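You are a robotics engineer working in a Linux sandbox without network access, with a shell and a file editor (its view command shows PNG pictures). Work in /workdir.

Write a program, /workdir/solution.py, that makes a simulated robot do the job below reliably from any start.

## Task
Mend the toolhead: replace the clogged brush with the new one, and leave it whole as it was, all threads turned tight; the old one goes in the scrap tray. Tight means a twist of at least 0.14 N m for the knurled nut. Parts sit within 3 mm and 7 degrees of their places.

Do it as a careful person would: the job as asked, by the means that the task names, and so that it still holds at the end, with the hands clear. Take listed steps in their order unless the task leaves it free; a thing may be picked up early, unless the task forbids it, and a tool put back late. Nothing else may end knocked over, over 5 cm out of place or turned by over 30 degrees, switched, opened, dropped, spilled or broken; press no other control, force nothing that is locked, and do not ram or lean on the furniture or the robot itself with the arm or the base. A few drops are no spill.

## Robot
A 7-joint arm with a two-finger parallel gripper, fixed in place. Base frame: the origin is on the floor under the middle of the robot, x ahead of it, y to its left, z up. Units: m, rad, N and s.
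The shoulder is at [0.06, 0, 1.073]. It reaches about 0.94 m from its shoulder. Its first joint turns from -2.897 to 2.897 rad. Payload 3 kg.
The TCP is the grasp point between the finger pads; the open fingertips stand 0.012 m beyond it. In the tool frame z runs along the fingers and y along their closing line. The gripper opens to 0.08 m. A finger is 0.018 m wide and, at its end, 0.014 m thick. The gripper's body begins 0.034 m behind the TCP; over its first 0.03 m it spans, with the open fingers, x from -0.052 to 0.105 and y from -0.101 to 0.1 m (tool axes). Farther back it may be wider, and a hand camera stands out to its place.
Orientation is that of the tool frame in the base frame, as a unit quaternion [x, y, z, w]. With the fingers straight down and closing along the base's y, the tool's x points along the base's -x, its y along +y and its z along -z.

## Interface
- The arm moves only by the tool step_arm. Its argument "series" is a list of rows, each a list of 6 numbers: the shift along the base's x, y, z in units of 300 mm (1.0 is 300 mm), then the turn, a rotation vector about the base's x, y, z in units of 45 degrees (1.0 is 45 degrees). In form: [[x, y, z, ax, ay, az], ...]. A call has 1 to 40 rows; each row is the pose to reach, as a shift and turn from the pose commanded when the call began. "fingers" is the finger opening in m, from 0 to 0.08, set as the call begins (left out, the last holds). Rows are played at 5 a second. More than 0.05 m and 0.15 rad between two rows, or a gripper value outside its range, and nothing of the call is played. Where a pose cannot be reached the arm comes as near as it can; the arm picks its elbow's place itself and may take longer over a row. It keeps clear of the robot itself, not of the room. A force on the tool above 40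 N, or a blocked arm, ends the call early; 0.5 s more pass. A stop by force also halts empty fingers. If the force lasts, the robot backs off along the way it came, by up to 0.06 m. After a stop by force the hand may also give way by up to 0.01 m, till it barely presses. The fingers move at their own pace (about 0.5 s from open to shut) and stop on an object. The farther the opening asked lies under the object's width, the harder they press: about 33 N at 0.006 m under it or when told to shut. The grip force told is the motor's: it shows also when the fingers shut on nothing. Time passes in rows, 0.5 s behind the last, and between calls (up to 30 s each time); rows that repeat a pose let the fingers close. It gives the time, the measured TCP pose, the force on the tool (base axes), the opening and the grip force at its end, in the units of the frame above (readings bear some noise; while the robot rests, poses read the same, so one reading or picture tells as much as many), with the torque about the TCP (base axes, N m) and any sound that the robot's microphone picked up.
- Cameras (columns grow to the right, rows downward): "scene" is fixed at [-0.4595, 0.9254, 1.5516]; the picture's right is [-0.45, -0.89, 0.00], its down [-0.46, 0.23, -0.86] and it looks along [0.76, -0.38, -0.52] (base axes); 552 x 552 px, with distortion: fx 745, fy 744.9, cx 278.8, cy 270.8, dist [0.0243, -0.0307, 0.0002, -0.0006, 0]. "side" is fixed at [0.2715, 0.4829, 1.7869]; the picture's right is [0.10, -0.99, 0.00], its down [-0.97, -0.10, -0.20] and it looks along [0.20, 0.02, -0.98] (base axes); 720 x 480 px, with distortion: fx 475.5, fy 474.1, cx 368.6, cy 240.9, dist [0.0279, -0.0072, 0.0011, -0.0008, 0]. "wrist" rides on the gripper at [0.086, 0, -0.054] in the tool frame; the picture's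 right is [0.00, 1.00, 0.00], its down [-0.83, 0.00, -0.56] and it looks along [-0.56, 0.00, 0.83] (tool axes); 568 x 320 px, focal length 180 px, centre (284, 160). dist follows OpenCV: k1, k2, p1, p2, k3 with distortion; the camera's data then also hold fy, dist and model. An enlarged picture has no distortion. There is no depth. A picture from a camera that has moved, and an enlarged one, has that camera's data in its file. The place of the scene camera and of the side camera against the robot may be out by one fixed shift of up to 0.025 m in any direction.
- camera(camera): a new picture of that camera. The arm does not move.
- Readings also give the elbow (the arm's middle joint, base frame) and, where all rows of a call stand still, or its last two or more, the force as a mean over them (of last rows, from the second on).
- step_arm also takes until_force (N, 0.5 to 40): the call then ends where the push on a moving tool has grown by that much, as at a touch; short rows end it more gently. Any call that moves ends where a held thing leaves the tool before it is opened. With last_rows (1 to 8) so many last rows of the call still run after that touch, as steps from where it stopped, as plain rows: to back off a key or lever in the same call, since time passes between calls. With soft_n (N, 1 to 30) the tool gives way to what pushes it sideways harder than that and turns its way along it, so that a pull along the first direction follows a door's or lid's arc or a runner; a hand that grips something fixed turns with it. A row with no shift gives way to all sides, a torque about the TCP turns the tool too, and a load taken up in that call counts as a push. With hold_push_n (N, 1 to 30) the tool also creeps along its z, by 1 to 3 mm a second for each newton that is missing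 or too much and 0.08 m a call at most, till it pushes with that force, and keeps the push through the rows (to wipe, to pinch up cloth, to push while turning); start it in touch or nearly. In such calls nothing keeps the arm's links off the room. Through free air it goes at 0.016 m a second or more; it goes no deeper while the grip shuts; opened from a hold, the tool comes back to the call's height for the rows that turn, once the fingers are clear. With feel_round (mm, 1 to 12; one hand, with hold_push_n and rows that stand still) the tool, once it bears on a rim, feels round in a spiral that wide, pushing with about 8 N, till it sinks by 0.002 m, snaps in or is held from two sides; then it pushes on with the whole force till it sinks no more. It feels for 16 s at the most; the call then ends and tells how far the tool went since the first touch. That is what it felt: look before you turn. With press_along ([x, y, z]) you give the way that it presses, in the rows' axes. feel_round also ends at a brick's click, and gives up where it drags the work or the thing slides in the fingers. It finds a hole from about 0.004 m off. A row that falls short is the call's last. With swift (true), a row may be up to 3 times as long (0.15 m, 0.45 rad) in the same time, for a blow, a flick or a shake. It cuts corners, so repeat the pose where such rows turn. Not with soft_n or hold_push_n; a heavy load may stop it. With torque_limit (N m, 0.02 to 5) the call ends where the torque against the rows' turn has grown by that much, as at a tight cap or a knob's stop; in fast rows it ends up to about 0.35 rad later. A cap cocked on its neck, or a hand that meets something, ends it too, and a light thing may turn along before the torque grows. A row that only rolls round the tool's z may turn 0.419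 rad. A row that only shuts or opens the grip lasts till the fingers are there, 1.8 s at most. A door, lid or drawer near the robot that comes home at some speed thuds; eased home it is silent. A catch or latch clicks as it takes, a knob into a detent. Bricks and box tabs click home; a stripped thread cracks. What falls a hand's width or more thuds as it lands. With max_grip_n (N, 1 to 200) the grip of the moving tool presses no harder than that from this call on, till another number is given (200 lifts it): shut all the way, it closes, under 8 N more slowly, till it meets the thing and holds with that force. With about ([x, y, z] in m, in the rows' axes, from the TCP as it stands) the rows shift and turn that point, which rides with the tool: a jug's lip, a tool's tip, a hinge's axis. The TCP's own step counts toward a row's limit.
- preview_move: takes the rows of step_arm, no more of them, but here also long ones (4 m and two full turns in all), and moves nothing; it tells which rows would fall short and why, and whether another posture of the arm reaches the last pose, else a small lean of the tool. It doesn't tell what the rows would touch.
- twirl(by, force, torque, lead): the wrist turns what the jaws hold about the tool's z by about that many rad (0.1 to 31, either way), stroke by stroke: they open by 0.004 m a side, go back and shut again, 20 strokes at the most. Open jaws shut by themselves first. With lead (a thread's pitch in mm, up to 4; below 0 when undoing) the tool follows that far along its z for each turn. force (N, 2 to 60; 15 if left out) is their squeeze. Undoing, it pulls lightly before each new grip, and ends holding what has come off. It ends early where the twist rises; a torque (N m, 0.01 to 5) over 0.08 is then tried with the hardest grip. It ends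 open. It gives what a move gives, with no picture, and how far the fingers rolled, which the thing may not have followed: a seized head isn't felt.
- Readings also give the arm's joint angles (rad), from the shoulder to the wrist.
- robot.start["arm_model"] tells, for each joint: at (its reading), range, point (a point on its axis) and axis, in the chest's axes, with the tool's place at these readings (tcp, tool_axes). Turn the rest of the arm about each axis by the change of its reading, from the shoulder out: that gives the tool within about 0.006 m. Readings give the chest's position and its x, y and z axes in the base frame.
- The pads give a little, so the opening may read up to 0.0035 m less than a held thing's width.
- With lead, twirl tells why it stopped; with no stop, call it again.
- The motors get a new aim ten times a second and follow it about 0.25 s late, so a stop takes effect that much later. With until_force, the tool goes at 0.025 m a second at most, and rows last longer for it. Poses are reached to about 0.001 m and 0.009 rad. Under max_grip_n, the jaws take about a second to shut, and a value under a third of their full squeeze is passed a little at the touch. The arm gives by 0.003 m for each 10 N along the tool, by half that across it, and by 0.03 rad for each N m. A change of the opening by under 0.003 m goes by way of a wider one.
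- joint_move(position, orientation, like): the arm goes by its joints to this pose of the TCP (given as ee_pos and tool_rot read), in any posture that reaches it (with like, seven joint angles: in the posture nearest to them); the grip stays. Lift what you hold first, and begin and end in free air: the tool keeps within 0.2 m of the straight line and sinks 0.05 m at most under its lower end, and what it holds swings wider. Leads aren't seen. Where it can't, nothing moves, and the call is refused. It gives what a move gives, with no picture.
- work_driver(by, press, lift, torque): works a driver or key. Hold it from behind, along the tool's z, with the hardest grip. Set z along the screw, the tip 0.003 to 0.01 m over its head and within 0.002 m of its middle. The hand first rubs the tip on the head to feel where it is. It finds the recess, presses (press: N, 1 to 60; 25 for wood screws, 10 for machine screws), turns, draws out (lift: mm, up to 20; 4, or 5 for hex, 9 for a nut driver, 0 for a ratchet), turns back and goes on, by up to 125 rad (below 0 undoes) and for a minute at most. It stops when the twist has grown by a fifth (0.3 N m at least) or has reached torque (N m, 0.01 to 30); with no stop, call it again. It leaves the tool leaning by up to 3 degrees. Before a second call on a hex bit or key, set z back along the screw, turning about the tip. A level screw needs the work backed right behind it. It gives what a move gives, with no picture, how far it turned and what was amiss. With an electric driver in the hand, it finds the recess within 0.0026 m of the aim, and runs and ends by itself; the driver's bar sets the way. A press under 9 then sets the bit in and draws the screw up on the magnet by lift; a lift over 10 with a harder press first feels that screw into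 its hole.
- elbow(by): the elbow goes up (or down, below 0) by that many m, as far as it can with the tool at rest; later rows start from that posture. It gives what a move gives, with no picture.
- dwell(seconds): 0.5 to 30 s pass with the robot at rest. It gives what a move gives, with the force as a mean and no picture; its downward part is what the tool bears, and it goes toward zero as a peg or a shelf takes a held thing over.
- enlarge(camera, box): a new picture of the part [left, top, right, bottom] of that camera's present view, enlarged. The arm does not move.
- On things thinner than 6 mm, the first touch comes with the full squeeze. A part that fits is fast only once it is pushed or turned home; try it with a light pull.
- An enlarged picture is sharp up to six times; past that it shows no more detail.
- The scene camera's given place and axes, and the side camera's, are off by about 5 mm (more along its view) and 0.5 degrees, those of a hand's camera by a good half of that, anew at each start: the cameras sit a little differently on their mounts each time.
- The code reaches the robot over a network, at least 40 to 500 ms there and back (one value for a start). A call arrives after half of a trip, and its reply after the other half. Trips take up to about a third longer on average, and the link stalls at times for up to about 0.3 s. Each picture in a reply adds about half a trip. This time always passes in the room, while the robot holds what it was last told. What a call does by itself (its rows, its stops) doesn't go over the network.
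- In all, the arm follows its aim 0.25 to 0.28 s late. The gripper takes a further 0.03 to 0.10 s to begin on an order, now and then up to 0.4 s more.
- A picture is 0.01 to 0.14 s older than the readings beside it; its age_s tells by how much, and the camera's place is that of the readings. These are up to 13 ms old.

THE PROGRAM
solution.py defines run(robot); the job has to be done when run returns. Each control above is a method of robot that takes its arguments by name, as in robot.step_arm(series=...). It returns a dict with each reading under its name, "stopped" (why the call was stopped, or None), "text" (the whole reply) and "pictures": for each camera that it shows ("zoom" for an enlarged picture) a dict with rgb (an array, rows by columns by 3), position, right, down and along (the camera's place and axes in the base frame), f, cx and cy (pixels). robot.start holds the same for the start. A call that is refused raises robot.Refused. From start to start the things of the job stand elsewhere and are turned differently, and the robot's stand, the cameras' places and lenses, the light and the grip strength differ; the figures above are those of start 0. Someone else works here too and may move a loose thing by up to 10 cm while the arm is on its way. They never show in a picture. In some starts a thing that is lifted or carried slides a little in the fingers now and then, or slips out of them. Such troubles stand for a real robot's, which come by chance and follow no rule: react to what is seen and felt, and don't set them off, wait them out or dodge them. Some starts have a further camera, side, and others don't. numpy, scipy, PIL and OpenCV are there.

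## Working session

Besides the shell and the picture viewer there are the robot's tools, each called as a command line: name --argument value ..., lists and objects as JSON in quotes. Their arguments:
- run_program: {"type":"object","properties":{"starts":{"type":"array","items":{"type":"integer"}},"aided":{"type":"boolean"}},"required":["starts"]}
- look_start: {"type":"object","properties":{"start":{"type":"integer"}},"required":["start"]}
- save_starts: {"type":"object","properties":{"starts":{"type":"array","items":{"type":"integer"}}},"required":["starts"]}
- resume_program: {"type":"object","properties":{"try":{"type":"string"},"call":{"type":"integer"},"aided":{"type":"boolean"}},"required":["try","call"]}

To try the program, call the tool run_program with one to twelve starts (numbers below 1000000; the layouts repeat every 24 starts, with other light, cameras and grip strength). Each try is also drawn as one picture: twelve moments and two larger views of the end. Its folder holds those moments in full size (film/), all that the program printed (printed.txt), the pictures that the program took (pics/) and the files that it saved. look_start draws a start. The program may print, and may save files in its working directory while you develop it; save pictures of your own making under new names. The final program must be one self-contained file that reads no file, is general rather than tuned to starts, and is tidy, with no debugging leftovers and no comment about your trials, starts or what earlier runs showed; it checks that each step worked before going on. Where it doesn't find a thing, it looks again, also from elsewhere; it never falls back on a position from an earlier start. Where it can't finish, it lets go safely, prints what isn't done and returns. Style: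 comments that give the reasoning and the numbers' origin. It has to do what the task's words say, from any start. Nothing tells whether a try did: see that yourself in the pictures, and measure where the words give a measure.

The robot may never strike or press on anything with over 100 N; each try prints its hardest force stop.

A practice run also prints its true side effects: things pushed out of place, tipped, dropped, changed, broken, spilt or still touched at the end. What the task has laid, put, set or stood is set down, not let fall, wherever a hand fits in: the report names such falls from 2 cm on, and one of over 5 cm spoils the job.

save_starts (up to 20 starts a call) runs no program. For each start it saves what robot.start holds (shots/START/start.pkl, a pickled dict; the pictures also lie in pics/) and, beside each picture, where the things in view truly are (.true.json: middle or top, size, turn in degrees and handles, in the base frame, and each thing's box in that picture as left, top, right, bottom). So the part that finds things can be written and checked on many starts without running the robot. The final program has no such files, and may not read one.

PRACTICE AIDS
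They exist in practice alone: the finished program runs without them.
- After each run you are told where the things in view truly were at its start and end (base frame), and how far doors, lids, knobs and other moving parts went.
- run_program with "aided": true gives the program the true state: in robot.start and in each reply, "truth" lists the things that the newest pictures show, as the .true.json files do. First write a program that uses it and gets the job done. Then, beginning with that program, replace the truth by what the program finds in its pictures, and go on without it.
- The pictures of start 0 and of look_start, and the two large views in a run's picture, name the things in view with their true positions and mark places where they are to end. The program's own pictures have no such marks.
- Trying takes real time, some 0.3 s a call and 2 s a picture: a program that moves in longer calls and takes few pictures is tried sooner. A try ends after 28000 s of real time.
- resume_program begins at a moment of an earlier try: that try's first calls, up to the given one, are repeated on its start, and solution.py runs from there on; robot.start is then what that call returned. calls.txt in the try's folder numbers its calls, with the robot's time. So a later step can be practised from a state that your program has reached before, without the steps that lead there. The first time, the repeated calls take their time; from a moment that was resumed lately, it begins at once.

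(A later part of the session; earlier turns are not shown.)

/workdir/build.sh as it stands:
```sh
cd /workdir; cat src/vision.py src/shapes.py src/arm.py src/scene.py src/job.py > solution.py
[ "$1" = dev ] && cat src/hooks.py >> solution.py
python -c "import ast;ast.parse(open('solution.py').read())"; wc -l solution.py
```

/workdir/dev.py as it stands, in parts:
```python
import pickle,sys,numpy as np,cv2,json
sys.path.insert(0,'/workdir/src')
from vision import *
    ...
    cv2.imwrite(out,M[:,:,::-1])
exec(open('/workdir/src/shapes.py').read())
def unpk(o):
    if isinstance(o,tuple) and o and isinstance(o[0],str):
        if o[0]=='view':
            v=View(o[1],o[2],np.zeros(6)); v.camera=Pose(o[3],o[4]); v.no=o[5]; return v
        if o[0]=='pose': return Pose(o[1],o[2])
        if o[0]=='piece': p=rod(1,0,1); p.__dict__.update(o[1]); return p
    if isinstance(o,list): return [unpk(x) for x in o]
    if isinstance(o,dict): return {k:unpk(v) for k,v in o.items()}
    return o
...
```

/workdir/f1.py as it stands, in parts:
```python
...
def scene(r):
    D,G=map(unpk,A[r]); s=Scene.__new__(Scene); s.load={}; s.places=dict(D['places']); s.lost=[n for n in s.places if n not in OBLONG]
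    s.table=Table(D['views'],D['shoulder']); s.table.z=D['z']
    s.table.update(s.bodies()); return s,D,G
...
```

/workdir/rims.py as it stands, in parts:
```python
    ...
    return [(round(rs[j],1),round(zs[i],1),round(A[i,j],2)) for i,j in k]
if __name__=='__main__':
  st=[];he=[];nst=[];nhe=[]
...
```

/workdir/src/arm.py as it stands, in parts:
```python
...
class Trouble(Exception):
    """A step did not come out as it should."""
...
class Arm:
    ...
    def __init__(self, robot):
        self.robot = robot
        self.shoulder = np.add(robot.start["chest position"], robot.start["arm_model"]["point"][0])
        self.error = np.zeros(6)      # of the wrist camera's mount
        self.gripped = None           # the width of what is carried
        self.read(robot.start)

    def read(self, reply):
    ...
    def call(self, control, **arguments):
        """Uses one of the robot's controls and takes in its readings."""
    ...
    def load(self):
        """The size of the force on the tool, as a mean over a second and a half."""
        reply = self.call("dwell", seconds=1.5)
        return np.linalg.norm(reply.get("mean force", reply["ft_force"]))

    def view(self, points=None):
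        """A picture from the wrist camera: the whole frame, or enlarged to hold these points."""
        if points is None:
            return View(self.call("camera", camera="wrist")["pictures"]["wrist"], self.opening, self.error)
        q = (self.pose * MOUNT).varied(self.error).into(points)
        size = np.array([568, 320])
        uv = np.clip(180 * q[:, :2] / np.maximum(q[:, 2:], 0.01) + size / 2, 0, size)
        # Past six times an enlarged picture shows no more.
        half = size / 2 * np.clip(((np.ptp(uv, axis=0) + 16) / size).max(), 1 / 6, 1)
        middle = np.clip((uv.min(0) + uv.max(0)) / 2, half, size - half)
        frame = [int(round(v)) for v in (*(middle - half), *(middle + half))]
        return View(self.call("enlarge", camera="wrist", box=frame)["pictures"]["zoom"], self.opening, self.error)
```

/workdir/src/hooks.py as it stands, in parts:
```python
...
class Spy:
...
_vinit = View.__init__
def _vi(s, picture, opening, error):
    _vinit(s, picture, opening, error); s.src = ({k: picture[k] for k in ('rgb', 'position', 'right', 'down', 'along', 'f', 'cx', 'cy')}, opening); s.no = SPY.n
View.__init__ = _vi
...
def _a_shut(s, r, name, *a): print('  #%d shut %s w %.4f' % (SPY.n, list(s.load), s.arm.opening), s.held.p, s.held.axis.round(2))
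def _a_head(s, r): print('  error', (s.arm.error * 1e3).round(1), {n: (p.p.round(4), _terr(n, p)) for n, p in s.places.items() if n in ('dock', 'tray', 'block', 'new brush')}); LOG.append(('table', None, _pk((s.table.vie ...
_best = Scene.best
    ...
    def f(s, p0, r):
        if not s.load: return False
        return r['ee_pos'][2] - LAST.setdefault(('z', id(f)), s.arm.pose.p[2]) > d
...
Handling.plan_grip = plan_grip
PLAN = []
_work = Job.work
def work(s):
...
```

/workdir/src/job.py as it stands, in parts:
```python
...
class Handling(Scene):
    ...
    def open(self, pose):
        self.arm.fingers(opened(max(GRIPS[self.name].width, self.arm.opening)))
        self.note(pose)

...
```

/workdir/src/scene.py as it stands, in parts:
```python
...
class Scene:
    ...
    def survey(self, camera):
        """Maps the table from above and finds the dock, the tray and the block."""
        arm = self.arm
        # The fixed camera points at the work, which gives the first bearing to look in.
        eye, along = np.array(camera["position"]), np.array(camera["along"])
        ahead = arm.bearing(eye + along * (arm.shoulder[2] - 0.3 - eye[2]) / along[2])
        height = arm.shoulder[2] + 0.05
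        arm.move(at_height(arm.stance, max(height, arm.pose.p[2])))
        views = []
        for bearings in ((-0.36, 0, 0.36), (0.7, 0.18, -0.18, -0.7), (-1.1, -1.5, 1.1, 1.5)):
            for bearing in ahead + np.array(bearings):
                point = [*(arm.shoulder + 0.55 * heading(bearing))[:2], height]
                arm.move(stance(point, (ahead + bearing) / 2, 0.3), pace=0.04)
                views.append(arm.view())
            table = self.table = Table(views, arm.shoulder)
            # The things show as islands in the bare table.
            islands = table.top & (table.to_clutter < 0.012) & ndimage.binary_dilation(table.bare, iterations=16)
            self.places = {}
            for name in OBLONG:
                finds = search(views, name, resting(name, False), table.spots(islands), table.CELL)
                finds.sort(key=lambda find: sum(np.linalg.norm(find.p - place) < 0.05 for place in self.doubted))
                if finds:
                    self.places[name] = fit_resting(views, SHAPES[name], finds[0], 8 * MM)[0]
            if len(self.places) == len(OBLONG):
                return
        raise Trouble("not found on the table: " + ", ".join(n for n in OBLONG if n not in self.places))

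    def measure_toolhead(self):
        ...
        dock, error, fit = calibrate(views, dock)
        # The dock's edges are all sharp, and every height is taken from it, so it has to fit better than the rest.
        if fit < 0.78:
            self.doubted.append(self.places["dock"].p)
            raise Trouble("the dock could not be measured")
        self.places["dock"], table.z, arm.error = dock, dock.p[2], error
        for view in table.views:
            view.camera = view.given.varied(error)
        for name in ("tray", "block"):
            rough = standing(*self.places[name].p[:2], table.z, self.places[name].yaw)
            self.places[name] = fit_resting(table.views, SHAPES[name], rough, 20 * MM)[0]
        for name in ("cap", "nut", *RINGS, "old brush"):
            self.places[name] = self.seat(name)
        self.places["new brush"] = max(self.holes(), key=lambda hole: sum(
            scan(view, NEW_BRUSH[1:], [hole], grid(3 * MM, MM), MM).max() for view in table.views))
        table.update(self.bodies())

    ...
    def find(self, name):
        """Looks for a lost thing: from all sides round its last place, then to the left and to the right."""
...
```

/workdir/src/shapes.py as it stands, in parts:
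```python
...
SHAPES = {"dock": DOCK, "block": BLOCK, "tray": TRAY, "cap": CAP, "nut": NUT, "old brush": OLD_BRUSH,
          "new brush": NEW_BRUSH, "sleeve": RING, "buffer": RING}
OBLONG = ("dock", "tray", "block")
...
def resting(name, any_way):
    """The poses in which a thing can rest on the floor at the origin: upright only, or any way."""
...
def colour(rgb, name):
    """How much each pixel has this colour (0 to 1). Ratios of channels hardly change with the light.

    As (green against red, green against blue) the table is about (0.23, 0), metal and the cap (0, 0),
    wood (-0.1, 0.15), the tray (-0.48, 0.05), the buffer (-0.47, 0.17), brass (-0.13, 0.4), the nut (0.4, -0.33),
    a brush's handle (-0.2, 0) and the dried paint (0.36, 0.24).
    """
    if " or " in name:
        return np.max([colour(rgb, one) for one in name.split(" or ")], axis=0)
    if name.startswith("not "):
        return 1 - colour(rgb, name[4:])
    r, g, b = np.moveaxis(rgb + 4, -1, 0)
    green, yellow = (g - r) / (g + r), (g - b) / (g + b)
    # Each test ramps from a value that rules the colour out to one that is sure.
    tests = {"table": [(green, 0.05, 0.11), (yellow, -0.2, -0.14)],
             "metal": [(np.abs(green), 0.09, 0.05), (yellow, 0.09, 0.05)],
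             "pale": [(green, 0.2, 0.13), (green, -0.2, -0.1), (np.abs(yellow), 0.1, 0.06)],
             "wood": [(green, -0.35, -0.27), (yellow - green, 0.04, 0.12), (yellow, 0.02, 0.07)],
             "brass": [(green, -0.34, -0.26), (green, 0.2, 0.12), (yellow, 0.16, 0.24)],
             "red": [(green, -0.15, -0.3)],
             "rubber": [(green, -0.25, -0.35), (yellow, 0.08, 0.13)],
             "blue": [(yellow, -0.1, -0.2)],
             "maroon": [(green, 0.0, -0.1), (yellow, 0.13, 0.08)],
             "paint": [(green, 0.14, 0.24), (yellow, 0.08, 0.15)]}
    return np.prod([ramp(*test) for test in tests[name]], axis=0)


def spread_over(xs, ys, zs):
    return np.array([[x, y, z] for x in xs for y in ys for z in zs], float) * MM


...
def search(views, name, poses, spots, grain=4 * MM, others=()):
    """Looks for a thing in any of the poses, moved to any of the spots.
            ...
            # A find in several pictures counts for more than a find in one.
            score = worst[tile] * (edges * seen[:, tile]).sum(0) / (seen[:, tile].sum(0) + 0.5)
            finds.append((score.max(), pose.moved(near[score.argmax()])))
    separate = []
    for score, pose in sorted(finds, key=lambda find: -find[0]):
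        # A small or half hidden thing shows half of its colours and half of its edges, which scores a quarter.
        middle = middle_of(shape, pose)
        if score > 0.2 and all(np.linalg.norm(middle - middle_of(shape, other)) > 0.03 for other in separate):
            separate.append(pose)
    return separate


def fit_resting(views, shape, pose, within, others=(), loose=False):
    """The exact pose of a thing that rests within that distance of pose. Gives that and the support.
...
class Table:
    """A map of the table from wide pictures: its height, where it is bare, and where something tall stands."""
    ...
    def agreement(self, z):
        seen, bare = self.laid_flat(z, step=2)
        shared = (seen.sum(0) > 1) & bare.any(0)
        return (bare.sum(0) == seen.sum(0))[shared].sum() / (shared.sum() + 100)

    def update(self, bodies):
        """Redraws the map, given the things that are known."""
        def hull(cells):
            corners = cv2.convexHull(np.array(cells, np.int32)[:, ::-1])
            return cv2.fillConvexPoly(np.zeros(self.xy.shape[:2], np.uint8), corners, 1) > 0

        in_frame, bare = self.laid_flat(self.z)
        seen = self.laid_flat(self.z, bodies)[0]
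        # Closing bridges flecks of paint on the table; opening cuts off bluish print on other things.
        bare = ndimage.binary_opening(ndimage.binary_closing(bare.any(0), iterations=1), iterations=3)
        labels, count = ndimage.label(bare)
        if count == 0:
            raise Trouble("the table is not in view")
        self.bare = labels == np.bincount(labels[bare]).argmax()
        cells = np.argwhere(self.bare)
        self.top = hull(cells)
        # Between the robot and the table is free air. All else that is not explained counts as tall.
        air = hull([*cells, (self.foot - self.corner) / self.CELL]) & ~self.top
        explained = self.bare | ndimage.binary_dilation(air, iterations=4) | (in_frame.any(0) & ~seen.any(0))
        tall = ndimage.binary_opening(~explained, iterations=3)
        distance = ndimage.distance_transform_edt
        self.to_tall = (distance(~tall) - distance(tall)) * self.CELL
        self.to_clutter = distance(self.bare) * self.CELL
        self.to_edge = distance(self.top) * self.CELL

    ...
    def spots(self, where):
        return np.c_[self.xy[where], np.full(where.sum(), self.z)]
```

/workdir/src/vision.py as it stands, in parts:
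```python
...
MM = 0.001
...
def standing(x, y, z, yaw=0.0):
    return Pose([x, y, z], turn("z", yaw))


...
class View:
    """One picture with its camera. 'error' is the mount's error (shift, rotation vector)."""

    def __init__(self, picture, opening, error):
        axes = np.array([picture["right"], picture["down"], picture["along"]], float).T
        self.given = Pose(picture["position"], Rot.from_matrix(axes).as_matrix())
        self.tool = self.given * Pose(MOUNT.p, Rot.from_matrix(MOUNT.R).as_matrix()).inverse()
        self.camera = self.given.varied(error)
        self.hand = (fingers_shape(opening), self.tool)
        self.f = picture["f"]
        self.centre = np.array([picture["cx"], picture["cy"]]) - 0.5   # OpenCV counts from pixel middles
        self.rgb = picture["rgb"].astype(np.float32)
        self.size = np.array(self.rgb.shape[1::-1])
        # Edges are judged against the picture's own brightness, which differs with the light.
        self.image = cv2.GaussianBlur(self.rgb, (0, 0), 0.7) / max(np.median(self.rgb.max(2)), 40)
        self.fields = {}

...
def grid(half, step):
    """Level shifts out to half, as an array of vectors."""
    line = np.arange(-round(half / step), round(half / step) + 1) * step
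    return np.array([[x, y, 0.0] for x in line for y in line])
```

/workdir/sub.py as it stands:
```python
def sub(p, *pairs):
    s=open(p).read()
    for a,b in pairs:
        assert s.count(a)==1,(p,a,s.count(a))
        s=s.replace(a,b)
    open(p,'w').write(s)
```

View /tmp/v/a.png

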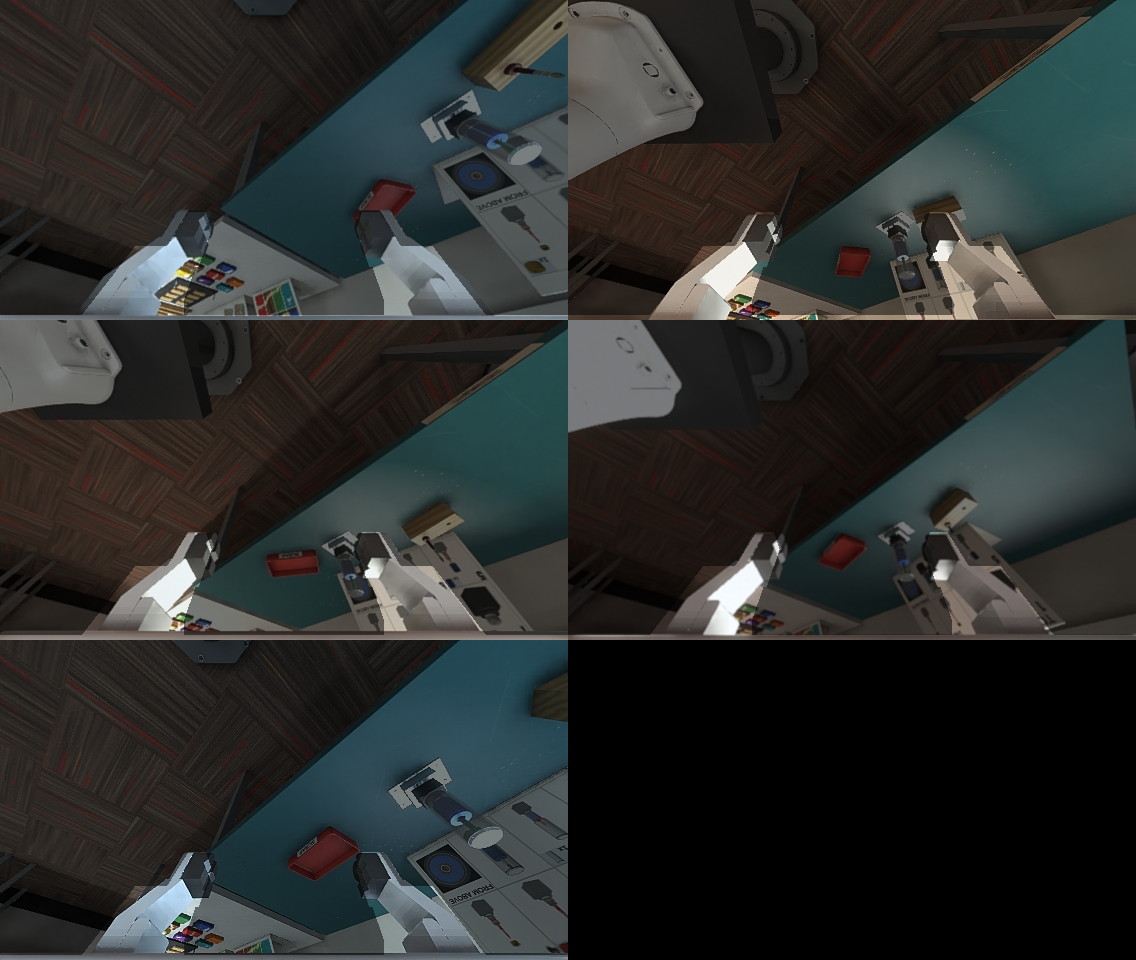

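```bash
cd /workdir && python - <<'E'
from sub import sub
sub('src/vision.py',
('''    """One picture with its camera. 'error' is the mount's error (shift, rotation vector)."""

    def __init__(self, picture, opening, error):''','''    """One picture with its camera. error is the mount's error (shift, rotation vector), gains the white balance."""

    def __init__(self, picture, opening, error, gains):'''),
('self.rgb = picture["rgb"].astype(np.float32)','self.rgb = (picture["rgb"] * gains).astype(np.float32)'))
sub('src/shapes.py',
('''    As (green against red, green against blue) the table is about (0.23, 0), metal''','''    As (green against red, green against blue) the table is about (0.25, -0.03), metal'''),
('''def spread_over(xs, ys, zs):''','''def white_balance(views):
    """The gains that give the table its plain hue. They take out the cast of light and camera, which is up to 15 %."""
    pixels = np.vstack([view.rgb[colour(view.rgb, "table") == 1] for view in views]) + 4
    if len(pixels) < views[0].size.prod() / 10:      # too little to be the table
        return np.ones(3)
    return [0.604, 1.0, 1.055] / np.median(pixels / pixels[:, 1:2], axis=0)


def spread_over(xs, ys, zs):'''),
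('''        # Closing bridges flecks of paint on the table; opening cuts off bluish print on other things.
''','''        covered = ndimage.binary_dilation((in_frame & ~bare).any(0), iterations=2)
        # Closing bridges flecks of paint on the table; opening cuts off bluish print on other things.
'''),
('''        self.top = hull(cells)
''','''        self.top = hull(cells)
        # A thing may be wherever one picture at least shows no table, up to 8 cm from where it is bare.
        self.islands = covered & self.top & ndimage.binary_dilation(self.bare, iterations=16)
'''))
sub('src/arm.py',
('''        self.gripped = None           # the width of what is carried
''','''        self.gains = np.ones(3)       # its white balance
        self.gripped = None           # the width of what is carried
'''),
('''        if points is None:
            return View(self.call("camera", camera="wrist")["pictures"]["wrist"], self.opening, self.error)
        q = (self.pose''','''        if points is None:
            picture = self.call("camera", camera="wrist")["pictures"]["wrist"]
        else:
            picture = self.call("enlarge", camera="wrist", box=self.frame(points))["pictures"]["zoom"]
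        return View(picture, self.opening, self.error, self.gains)

    def frame(self, points):
        """The part of the wrist camera's picture that holds these points."""
        q = (self.pose'''),
('''        frame = [int(round(v)) for v in (*(middle - half), *(middle + half))]
        return View(self.call("enlarge", camera="wrist", box=frame)["pictures"]["zoom"], self.opening, self.error)
''','''        return [int(round(v)) for v in (*(middle - half), *(middle + half))]
'''))
sub('src/scene.py',
('''            table = self.table = Table(views, arm.shoulder)
            # The things show as islands in the bare table.
            islands = table.top & (table.to_clutter < 0.012) & ndimage.binary_dilation(table.bare, iterations=16)
''','''            gains = white_balance(views)
            arm.gains *= gains
            for view in views:
                view.rgb *= gains
            table = self.table = Table(views, arm.shoulder)
'''),
('''table.spots(islands), table.CELL)
                finds.sort(key=lambda find: sum(np.linalg.norm(find.p - place) < 0.05 for place in self.doubted))
''','''table.spots(table.islands), table.CELL)
                finds = [find for find in finds if all(np.linalg.norm(find.p - place) > 0.05 for place in self.doubted)]
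'''),
('''                return
        raise Trouble("not found on the table''','''                return
        self.doubted = []      # no other place is left, so these get another look
        raise Trouble("not found on the table'''))
sub('src/hooks.py',
('''def _vi(s, picture, opening, error):
    _vinit(s, picture, opening, error);''','''def _vi(s, picture, opening, error, gains):
    _vinit(s, picture, opening, error, gains);'''),
("def _a_head(s, r): print('  error',","def _a_head(s, r): print('  error', s.arm.gains,"))
sub('dev.py',("View(o[1],o[2],np.zeros(6))","View(o[1],o[2],np.zeros(6),1)"))
E
cat > /tmp/c3.py <<'E'
import sys,time,os; os.environ['OMP_NUM_THREADS']='1'; os.environ['OPENBLAS_NUM_THREADS']='1'; sys.path.insert(0,'/workdir')
from dev import *
import dev,multiprocessing as mp,inspect
cv2.setNumThreads(1)
src=open('/workdir/src/shapes.py').read().replace("separate.append(pose)","separate.append(pose); pose.score=score"); exec(src,dev.__dict__)
S=pickle.load(open('/tmp/surveys.pkl','rb'))
def one(a):
    k,wb,cast=a; s=S[k]; t0=time.process_time()
    vs=[View(p,o,np.zeros(6),np.array(cast)) for p,o in s['views']]
    g=dev.white_balance(vs) if wb else np.ones(3)
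    for v in vs: v.rgb*=g
    t=dev.Table(vs,s['sh']); out=[k,wb,g[0],g[2],t.z,t.islands.sum()]
    for n in OBLONG:
        F=dev.search(vs,n,resting(n,False),t.spots(t.islands),t.CELL); p=s['places'][n][1]
        d=[np.hypot(*(f.p-p)[:2]) for f in F]
        out+=[max([f.score for f,e in zip(F,d) if e<.025],default=0),max([f.score for f,e in zip(F,d) if e>=.025],default=0)]
    return out+[time.process_time()-t0]
if __name__=='__main__':
    np.set_printoptions(precision=2,suppress=True,linewidth=200)
    with mp.Pool(os.cpu_count()) as P:
        print(np.array(P.map(one,[(k,wb,c) for k,c in ((217,[1,1,1]),(168,[1,1,1]),(217,[.93,1,1.05]),(205,[1.12,1,.92]),(185,[1.12,1,.92])) for wb in (0,1)])))
        R=np.array(P.map(one,[(k,1,[1,1,1]) for k in S]))
    print(np.percentile(R,[0,5,50,95,100],axis=0))
    for j in (6,8,10): print(R[np.argsort(R[:,j]-R[:,j+1])[:4]])
E
nproc; time python /tmp/c3.py
```

```text
2
Still running in the background as job /tmp/bash_jobs.1000/79b960a07a1c (pid 4115).
```

```bash
cd /workdir && grep -v "step_arm$\|enlarge$\|camera$" runs/043_start218/calls.txt | cut -c1-160 | grep -v "changed by as much" | head -80
```

```text
35 73.4 s dwell
48 97.7 s dwell
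51 101.7 s elbow
96 249.4 s dwell
101 256.8 s elbow
125 310.8 s dwell
139 346.6 s dwell
153 382.2 s dwell
167 417.6 s dwell
393 779.4 s twirl
396 811.0 s twirl
400 850.8 s twirl
523 1041.8 s dwell
```

```bash
cd /workdir && cat /tmp/bash_jobs.1000/79b960a07a1c/stdout; sed -n 30,125p runs/043_start218/calls.txt | awk '{printf "%s %s %s | ", $1,$2,$4}'; echo; ls runs/043_start218/pics | grep png | tr '\n' ' '; cat runs/043_start218/printed.txt
```

```text
2
30 65.2 step_arm | 31 66.1 step_arm | 32 67.6 step_arm | 33 69.8 step_arm | 34 71.2 step_arm | 35 73.4 dwell | 36 75.0 step_arm | 37 76.7 step_arm | 38 78.3 step_arm | 39 80.0 step_arm | 40 81.5 step_arm | 41 86.8 step_arm | 42 87.7 step_arm | 43 87.8 camera | 44 89.0 enlarge | 45 90.4 step_arm | 46 93.4 step_arm | 47 95.5 step_arm | 48 97.7 dwell | 49 99.2 step_arm | 50 100.7 step_arm | 51 101.7 elbow | 52 108.0 step_arm | 53 108.9 step_arm | 54 109.1 camera | 55 114.5 step_arm | 56 114.7 camera | 57 126.0 step_arm | 58 126.9 step_arm | 59 127.0 enlarge | 60 132.8 step_arm | 61 132.9 enlarge | 62 138.7 step_arm | 63 138.9 enlarge | 64 144.6 step_arm | 65 145.5 step_arm | 66 145.7 enlarge | 67 152.0 step_arm | 68 152.2 enlarge | 69 157.8 step_arm | 70 158.7 step_arm | 71 158.9 enlarge | 72 163.9 step_arm | 73 168.2 step_arm | 74 168.3 camera | 75 172.8 step_arm | 76 173.0 camera | 77 208.4 step_arm | 78 209.4 step_arm | 79 209.6 enlarge | 80 215.3 step_arm | 81 215.4 enlarge | 82 223.3 step_arm | 83 223.5 camera | 84 224.6 enlarge | 85 226.0 step_arm | 86 226.9 step_arm | 87 228.3 step_arm | 88 229.7 step_arm | 89 231.1 step_arm | 90 232.5 step_arm | 91 233.4 step_arm | 92 234.3 step_arm | 93 235.6 step_arm | 94 241.5 step_arm | 95 247.2 step_arm | 96 249.4 dwell | 97 250.9 step_arm | 98 252.4 step_arm | 99 253.9 step_arm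 | 100 255.5 step_arm | 101 256.8 elbow | 102 262.5 step_arm | 103 262.7 camera | 104 268.6 step_arm | 105 268.8 camera | 106 274.8 step_arm | 107 274.9 enlarge | 108 280.6 step_arm | 109 280.8 enlarge | 110 283.3 step_arm | 111 283.4 camera | 112 284.4 enlarge | 113 285.7 step_arm | 114 287.1 step_arm | 115 288.5 step_arm | 116 289.9 step_arm | 117 291.4 step_arm | 118 292.2 step_arm | 119 293.1 step_arm | 120 294.0 step_arm | 121 295.8 step_arm | 122 301.7 step_arm | 123 307.6 step_arm | 124 308.7 step_arm | 125 310.8 dwell | 
000_scene.png 000_side.png 000_wrist.png 003_wrist.png 006_wrist.png 008_wrist.png 011_zoom.png 013_zoom.png 016_zoom.png 018_zoom.png 021_zoom.png 023_zoom.png 024_wrist.png 027_wrist.png 028_zoom.png 053_wrist.png 054_zoom.png 067_wrist.png 070_wrist.png 074_zoom.png 077_zoom.png 079_zoom.png 083_zoom.png 085_zoom.png 089_zoom.png 093_wrist.png 095_wrist.png 099_zoom.png 101_zoom.png 104_wrist.png 105_zoom.png 126_wrist.png 129_wrist.png 131_zoom.png 134_zoom.png 136_wrist.png 137_zoom.png 206_wrist.png 207_wrist.png 209_zoom.png 214_zoom.png 224_zoom.png 226_wrist.png 227_zoom.png 250_wrist.png 251_wrist.png 252_zoom.png 253_zoom.png 257_zoom.png 276_zoom.png 280_wrist.png 281_zoom.png 300_zoom.png 305_wrist.png 306_zoom.png 307_zoom.png 324_zoom.png 328_wrist.png 329_zoom.png 352_wrist.png 353_zoom.png 359_zoom.png 375_zoom.png 378_wrist.png 379_zoom.png 403_wrist.png 404_zoom.png 425_zoom.png 427_wrist.png 428_zoom.png 449_zoom.png 452_zoom.png 454_wrist.png 455_zoom.png 483_zoom.png 485_wrist.png 486_zoom.png 497_zoom.png 501_wrist.png 502_zoom.png 528_wrist.png 529_zoom.png 554_zoom.png 557_wrist.png 558_zoom.png 577_zoom.png 579_wrist.png 580_zoom.png 581_zoom.png Trouble: a part slipped from the fingers
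Trouble: a part slipped from the fingers
The toolhead is mended, and the old brush is in the tray.
```

View /workdir/runs/043_start218/film.png

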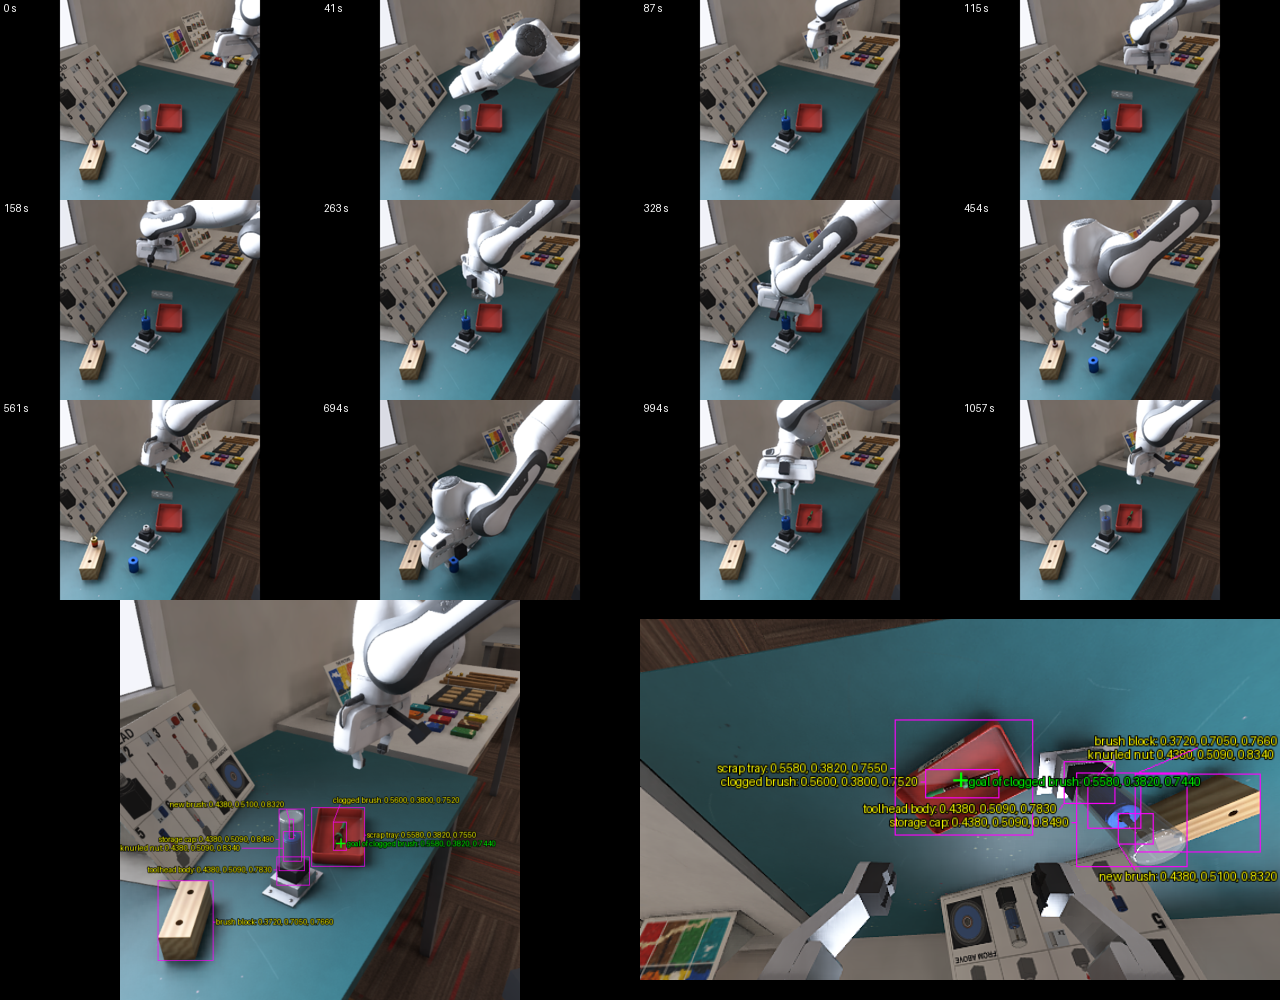

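```bash
cd /workdir && sed -n 400,534p runs/043_start218/calls.txt | awk '{printf "%s %.1f %s | ", $1,$2-p,substr($4,1,4); p=$2}'; echo; sleep 240; cat /tmp/bash_jobs.1000/79b960a07a1c/stdout; ps aux | grep c3.py | head
```

```text
400 850.8 twir | 401 1.3 step | 402 2.3 step | 403 6.4 step | 404 0.2 enla | 405 5.8 step | 406 0.8 step | 407 0.2 enla | 408 5.9 step | 409 0.2 came | 410 0.9 enla | 411 1.5 step | 412 0.9 step | 413 0.9 step | 414 1.1 step | 415 1.5 step | 416 1.4 step | 417 1.5 step | 418 1.5 step | 419 1.4 step | 420 1.6 step | 421 1.4 step | 422 1.5 step | 423 1.1 step | 424 1.1 step | 425 0.9 step | 426 0.9 step | 427 0.9 step | 428 1.7 step | 429 1.6 step | 430 1.7 step | 431 1.6 step | 432 1.6 step | 433 1.6 step | 434 1.6 step | 435 1.6 step | 436 1.6 step | 437 0.2 enla | 438 7.5 step | 439 0.2 came | 440 1.3 enla | 441 3.7 step | 442 2.9 step | 443 2.8 step | 444 1.0 step | 445 1.0 step | 446 0.9 step | 447 1.1 step | 448 1.1 step | 449 1.3 step | 450 4.5 step | 451 0.2 enla | 452 3.7 step | 453 0.9 step | 454 0.2 came | 455 0.8 enla | 456 1.4 step | 457 2.1 step | 458 0.9 step | 459 1.5 step | 460 1.4 step | 461 1.5 step | 462 1.5 step | 463 1.4 step | 464 1.5 step | 465 1.5 step | 466 1.4 step | 467 1.1 step | 468 1.1 step | 469 1.3 step | 470 1.8 step | 471 1.6 step | 472 1.7 step | 473 1.6 step | 474 1.7 step | 475 1.6 step | 476 1.6 step | 477 1.5 step | 478 2.0 step | 479 4.9 step | 480 0.9 step | 481 0.2 came | 482 1.3 enla | 483 1.8 step | 484 0.9 step | 485 1.0 step | 486 1.0 step | 487 1.0 step | 488 1.0 step | 489 1.0 step | 490 1.0 step | 491 1.0 step | 492 0.9 step | 493 1.0 step | 494 1.2 step | 495 1.0 step | 496 1.0 step | 497 1.0 step | 498 1.0 step | 499 1.1 step | 500 1.3 step | 501 1.1 step | 502 1.3 step | 503 2.6 step | 504 4.1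 step | 505 1.0 step | 506 0.2 enla | 507 2.4 step | 508 0.9 step | 509 0.2 came | 510 1.4 enla | 511 1.3 step | 512 1.3 step | 513 1.4 step | 514 1.6 step | 515 1.3 step | 516 0.9 step | 517 0.9 step | 518 0.9 step | 519 1.8 step | 520 1.9 step | 521 2.1 step | 522 2.1 step | 523 2.1 dwel | 524 1.2 step | 525 1.0 step | 526 1.3 step | 527 1.9 step | 528 0.2 enla | 529 4.0 step | 530 0.2 came | 531 1.6 enla | 532 0.4 enla | 533 1.8 step | 534 1.6 step | 
2
agent     4191  0.0  0.0   4320  2680 ?        S    15:07   0:00 grep c3.py
```

```bash
cat /tmp/bash_jobs.1000/79b960a07a1c/stdout /tmp/bash_jobs.1000/79b960a07a1c/stderr
```

```text
2
[[ 217.      0.      1.      1.      0.75 9071.      0.37    0.21    0.54    0.2     0.47    0.28   19.96]
 [ 217.      1.      1.15    0.92    0.75 7170.      0.39    0.      0.57    0.21    0.52    0.29   15.79]
 [ 168.      0.      1.      1.      0.75 8628.      0.49    0.22    0.51    0.      0.75    0.27   17.74]
 [ 168.      1.      1.14    0.93    0.75 8995.      0.48    0.22    0.55    0.      0.76    0.29   16.73]
 [ 217.      0.      1.      1.      0.74 9423.      0.41    0.23    0.55    0.24    0.33    0.     22.77]
 [ 217.      1.      1.21    0.88    0.75 7693.      0.39    0.2     0.57    0.21    0.51    0.29   16.06]
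 [ 205.      0.      1.      1.      0.74 8767.      0.39    0.      0.61    0.      0.59    0.24   24.58]
 [ 205.      1.      0.82    1.17    0.74 8291.      0.42    0.      0.61    0.      0.58    0.24   13.27]
 [ 185.      0.      1.      1.      0.74 7882.      0.41    0.      0.58    0.      0.5     0.24   24.32]
 [ 185.      1.      0.83    1.12    0.74 8059.      0.47    0.      0.58    0.      0.48    0.24   16.28]]
[[   12.       1.       0.91     0.9      0.73  6870.       0.3      0.       0.       0.       0.28     0.       8.35]
 [   17.65     1.       0.94     0.93     0.73  7427.2      0.36     0.       0.54     0.       0.43     0.      11.8 ]
 [  130.5      1.       1.       1.       0.74  8415.5      0.43     0.       0.67     0.24     0.55     0.22    15.18]
 [  220.35     1.       1.06     1.05     0.76 10146.6      0.53     0.24     0.81     0.37     0.76     0.33    18.44]
 [  226.       1.       1.15     1.09     0.77 11528.       0.59     0.29     0.92     0.73     0.82     0.5     27.76]]
[[ 202.      1.      1.01    0.99    0.76 8423.      0.39    0.25    0.63    0.26    0.52    0.     17.67]
 [ 180.      1.      0.96    1.07    0.74 8201.      0.36    0.21    0.72    0.38    0.45    0.22   15.61]
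 [ 198.      1.      0.97    1.05    0.74 8131.      0.42    0.26    0.66    0.29    0.57    0.23   13.66]
 [ 126.      1.      0.99    0.98    0.74 8177.      0.42    0.25    0.72    0.3     0.56    0.27   14.96]]
[[ 153.      1.      1.      0.97    0.76 9108.      0.46    0.22    0.      0.73    0.59    0.29   15.31]
 [ 120.      1.      1.01    0.95    0.74 9337.      0.47    0.      0.76    0.52    0.79    0.32   12.68]
 [ 213.      1.      1.05    0.93    0.75 9649.      0.41    0.      0.69    0.4     0.55    0.2    18.39]
 [ 100.      1.      1.01    1.04    0.75 7809.      0.4     0.      0.67    0.36    0.49    0.     13.67]]
[[ 211.      1.      0.98    0.99    0.77 9008.      0.39    0.21    0.61    0.23    0.28    0.5    15.12]
 [ 200.      1.      0.96    1.02    0.74 8255.      0.51    0.      0.77    0.32    0.36    0.21   16.33]
 [ 189.      1.      1.1     0.95    0.75 9885.      0.4     0.      0.65    0.31    0.48    0.3    15.86]
 [ 221.      1.      0.95    1.01    0.74 8669.      0.43    0.24    0.78    0.35    0.5     0.33   16.35]]

real	18m21.597s
user	32m0.737s
sys	0m6.071s
```

```bash
cd /workdir && grep -h "^  error\|glance" runs/042_start211/log.txt runs/038_start153/log.txt | cut -c1-400; cat > /tmp/c4.py <<'E'
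import sys; sys.path.insert(0,'/tmp')
from c3 import *
for k in (211,153,202,200):
    s=S[k]; vs=[View(p,o,np.zeros(6),1) for p,o in s['views']]
    g=dev.white_balance(vs)
    for v in vs: v.rgb*=g
    t=dev.Table(vs,s['sh']); print(k,t.z,np.round([t.agreement(z) for z in np.arange(.703,.81,.01)],3))
    for n in ('tray','block'):
        p=s['places'][n][1]
        F=dev.search(vs,n,resting(n,False),[*p[:2],t.z]+grid(.12,.005),t.CELL)
        f=fit_resting(vs,SHAPES[n],F[0],8*MM)[0]; r=standing(*f.p[:2],s['z'],f.yaw)
        print(' ',n,(f.p-p).round(3),[((x[0].p-p).round(3),round(x[1],2)) for w in (.02,.035) for x in [fit_resting(vs,SHAPES[n],r,w)]])
E
python /tmp/c4.py
```

```text
  error [-0.6 -0.2  1.   6.4 -2.7 -1.6] {'dock': (array([0.4388, 0.5097, 0.7389]), ''), 'tray': (array([0.7034, 0.3326, 0.7389]), ''), 'block': (array([0.2882, 0.5949, 0.7389]), ''), 'new brush': (array([0.3136, 0.5707, 0.7429]), '')}
  #22 glance moved=True {}
  #43 glance moved=True {}
211 0.7731000000000001 [0.81  0.819 0.829 0.843 0.853 0.854 0.853 0.855 0.852 0.844 0.833]
  tray [-0.021 -0.     0.034] [(array([0.   , 0.004, 0.   ]), np.float64(0.64)), (array([ 0.012, -0.002,  0.   ]), np.float64(0.88))]
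  block [ 0.012 -0.02   0.034] [(array([0.   , 0.004, 0.   ]), np.float64(0.96)), (array([-0.   ,  0.005,  0.   ]), np.float64(0.96))]
153 0.7630000000000001 [0.788 0.802 0.81  0.825 0.845 0.856 0.858 0.852 0.844 0.825 0.806]
  tray [-0.027  0.006  0.023] [(array([-0.005, -0.001,  0.   ]), np.float64(0.84)), (array([-0.004, -0.001, -0.   ]), np.float64(0.85))]
  block [-0.002 -0.01   0.023] [(array([-0.003,  0.001,  0.   ]), np.float64(0.87)), (array([-0.003,  0.001,  0.   ]), np.float64(0.87))]
202 0.7631000000000001 [0.82  0.834 0.851 0.866 0.882 0.889 0.891 0.885 0.881 0.87  0.849]
  tray [-0.015  0.001  0.023] [(array([ 0.004, -0.003, -0.   ]), np.float64(0.76)), (array([0.002, 0.001, 0.   ]), np.float64(0.71))]
  block [ 0.003 -0.008  0.023] [(array([ 0., -0.,  0.]), np.float64(0.92)), (array([-0.,  0.,  0.]), np.float64(0.94))]
200 0.7431000000000001 [0.846 0.864 0.878 0.888 0.895 0.889 0.874 0.859 0.85  0.835 0.819]
  tray [-0.01   0.001  0.003] [(array([-0.006,  0.001,  0.   ]), np.float64(0.79)), (array([-0.006,  0.001,  0.   ]), np.float64(0.8))]
  block [-0.005  0.     0.003] [(array([-0.004,  0.003,  0.   ]), np.float64(0.88)), (array([-0.004,  0.004, -0.   ]), np.float64(0.84))]grep: runs/038_start153/log.txt: No such file or directory
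```

```bash
cd /workdir && python - <<'E'
from sub import sub
sub('src/scene.py',
('''        for name in ("tray", "block"):
            rough = standing(''','''        # Seen at a slant, they seemed as far aside as the table's height was off: up to 35 mm.
        for name in ("tray", "block"):
            rough = standing('''),
('SHAPES[name], rough, 20 * MM)[0]','SHAPES[name], rough, 35 * MM)[0]'))
sub('src/hooks.py',
('''PLAN = []
_work''','''_calibrate = calibrate
def calibrate(views, dock):
    r = _calibrate(views, dock); print('  calibrate fit %.2f' % r[2])
    return (*r[:2], 0) if STATE['key'] == 227 and STATE['count'].get('look_round') == 1 else r
_tinit = Table.__init__
def _ti(s, *a): _tinit(s, *a); print('  table z %.3f views %d islands %d top %d' % (s.z, len(s.views), s.islands.sum(), s.top.sum()))
Table.__init__ = _ti
PLAN = []
_work'''))
E
bash build.sh dev; awk 'length>120' src/vision.py src/shapes.py src/arm.py src/scene.py src/job.py
```

```text
2222 solution.py
```

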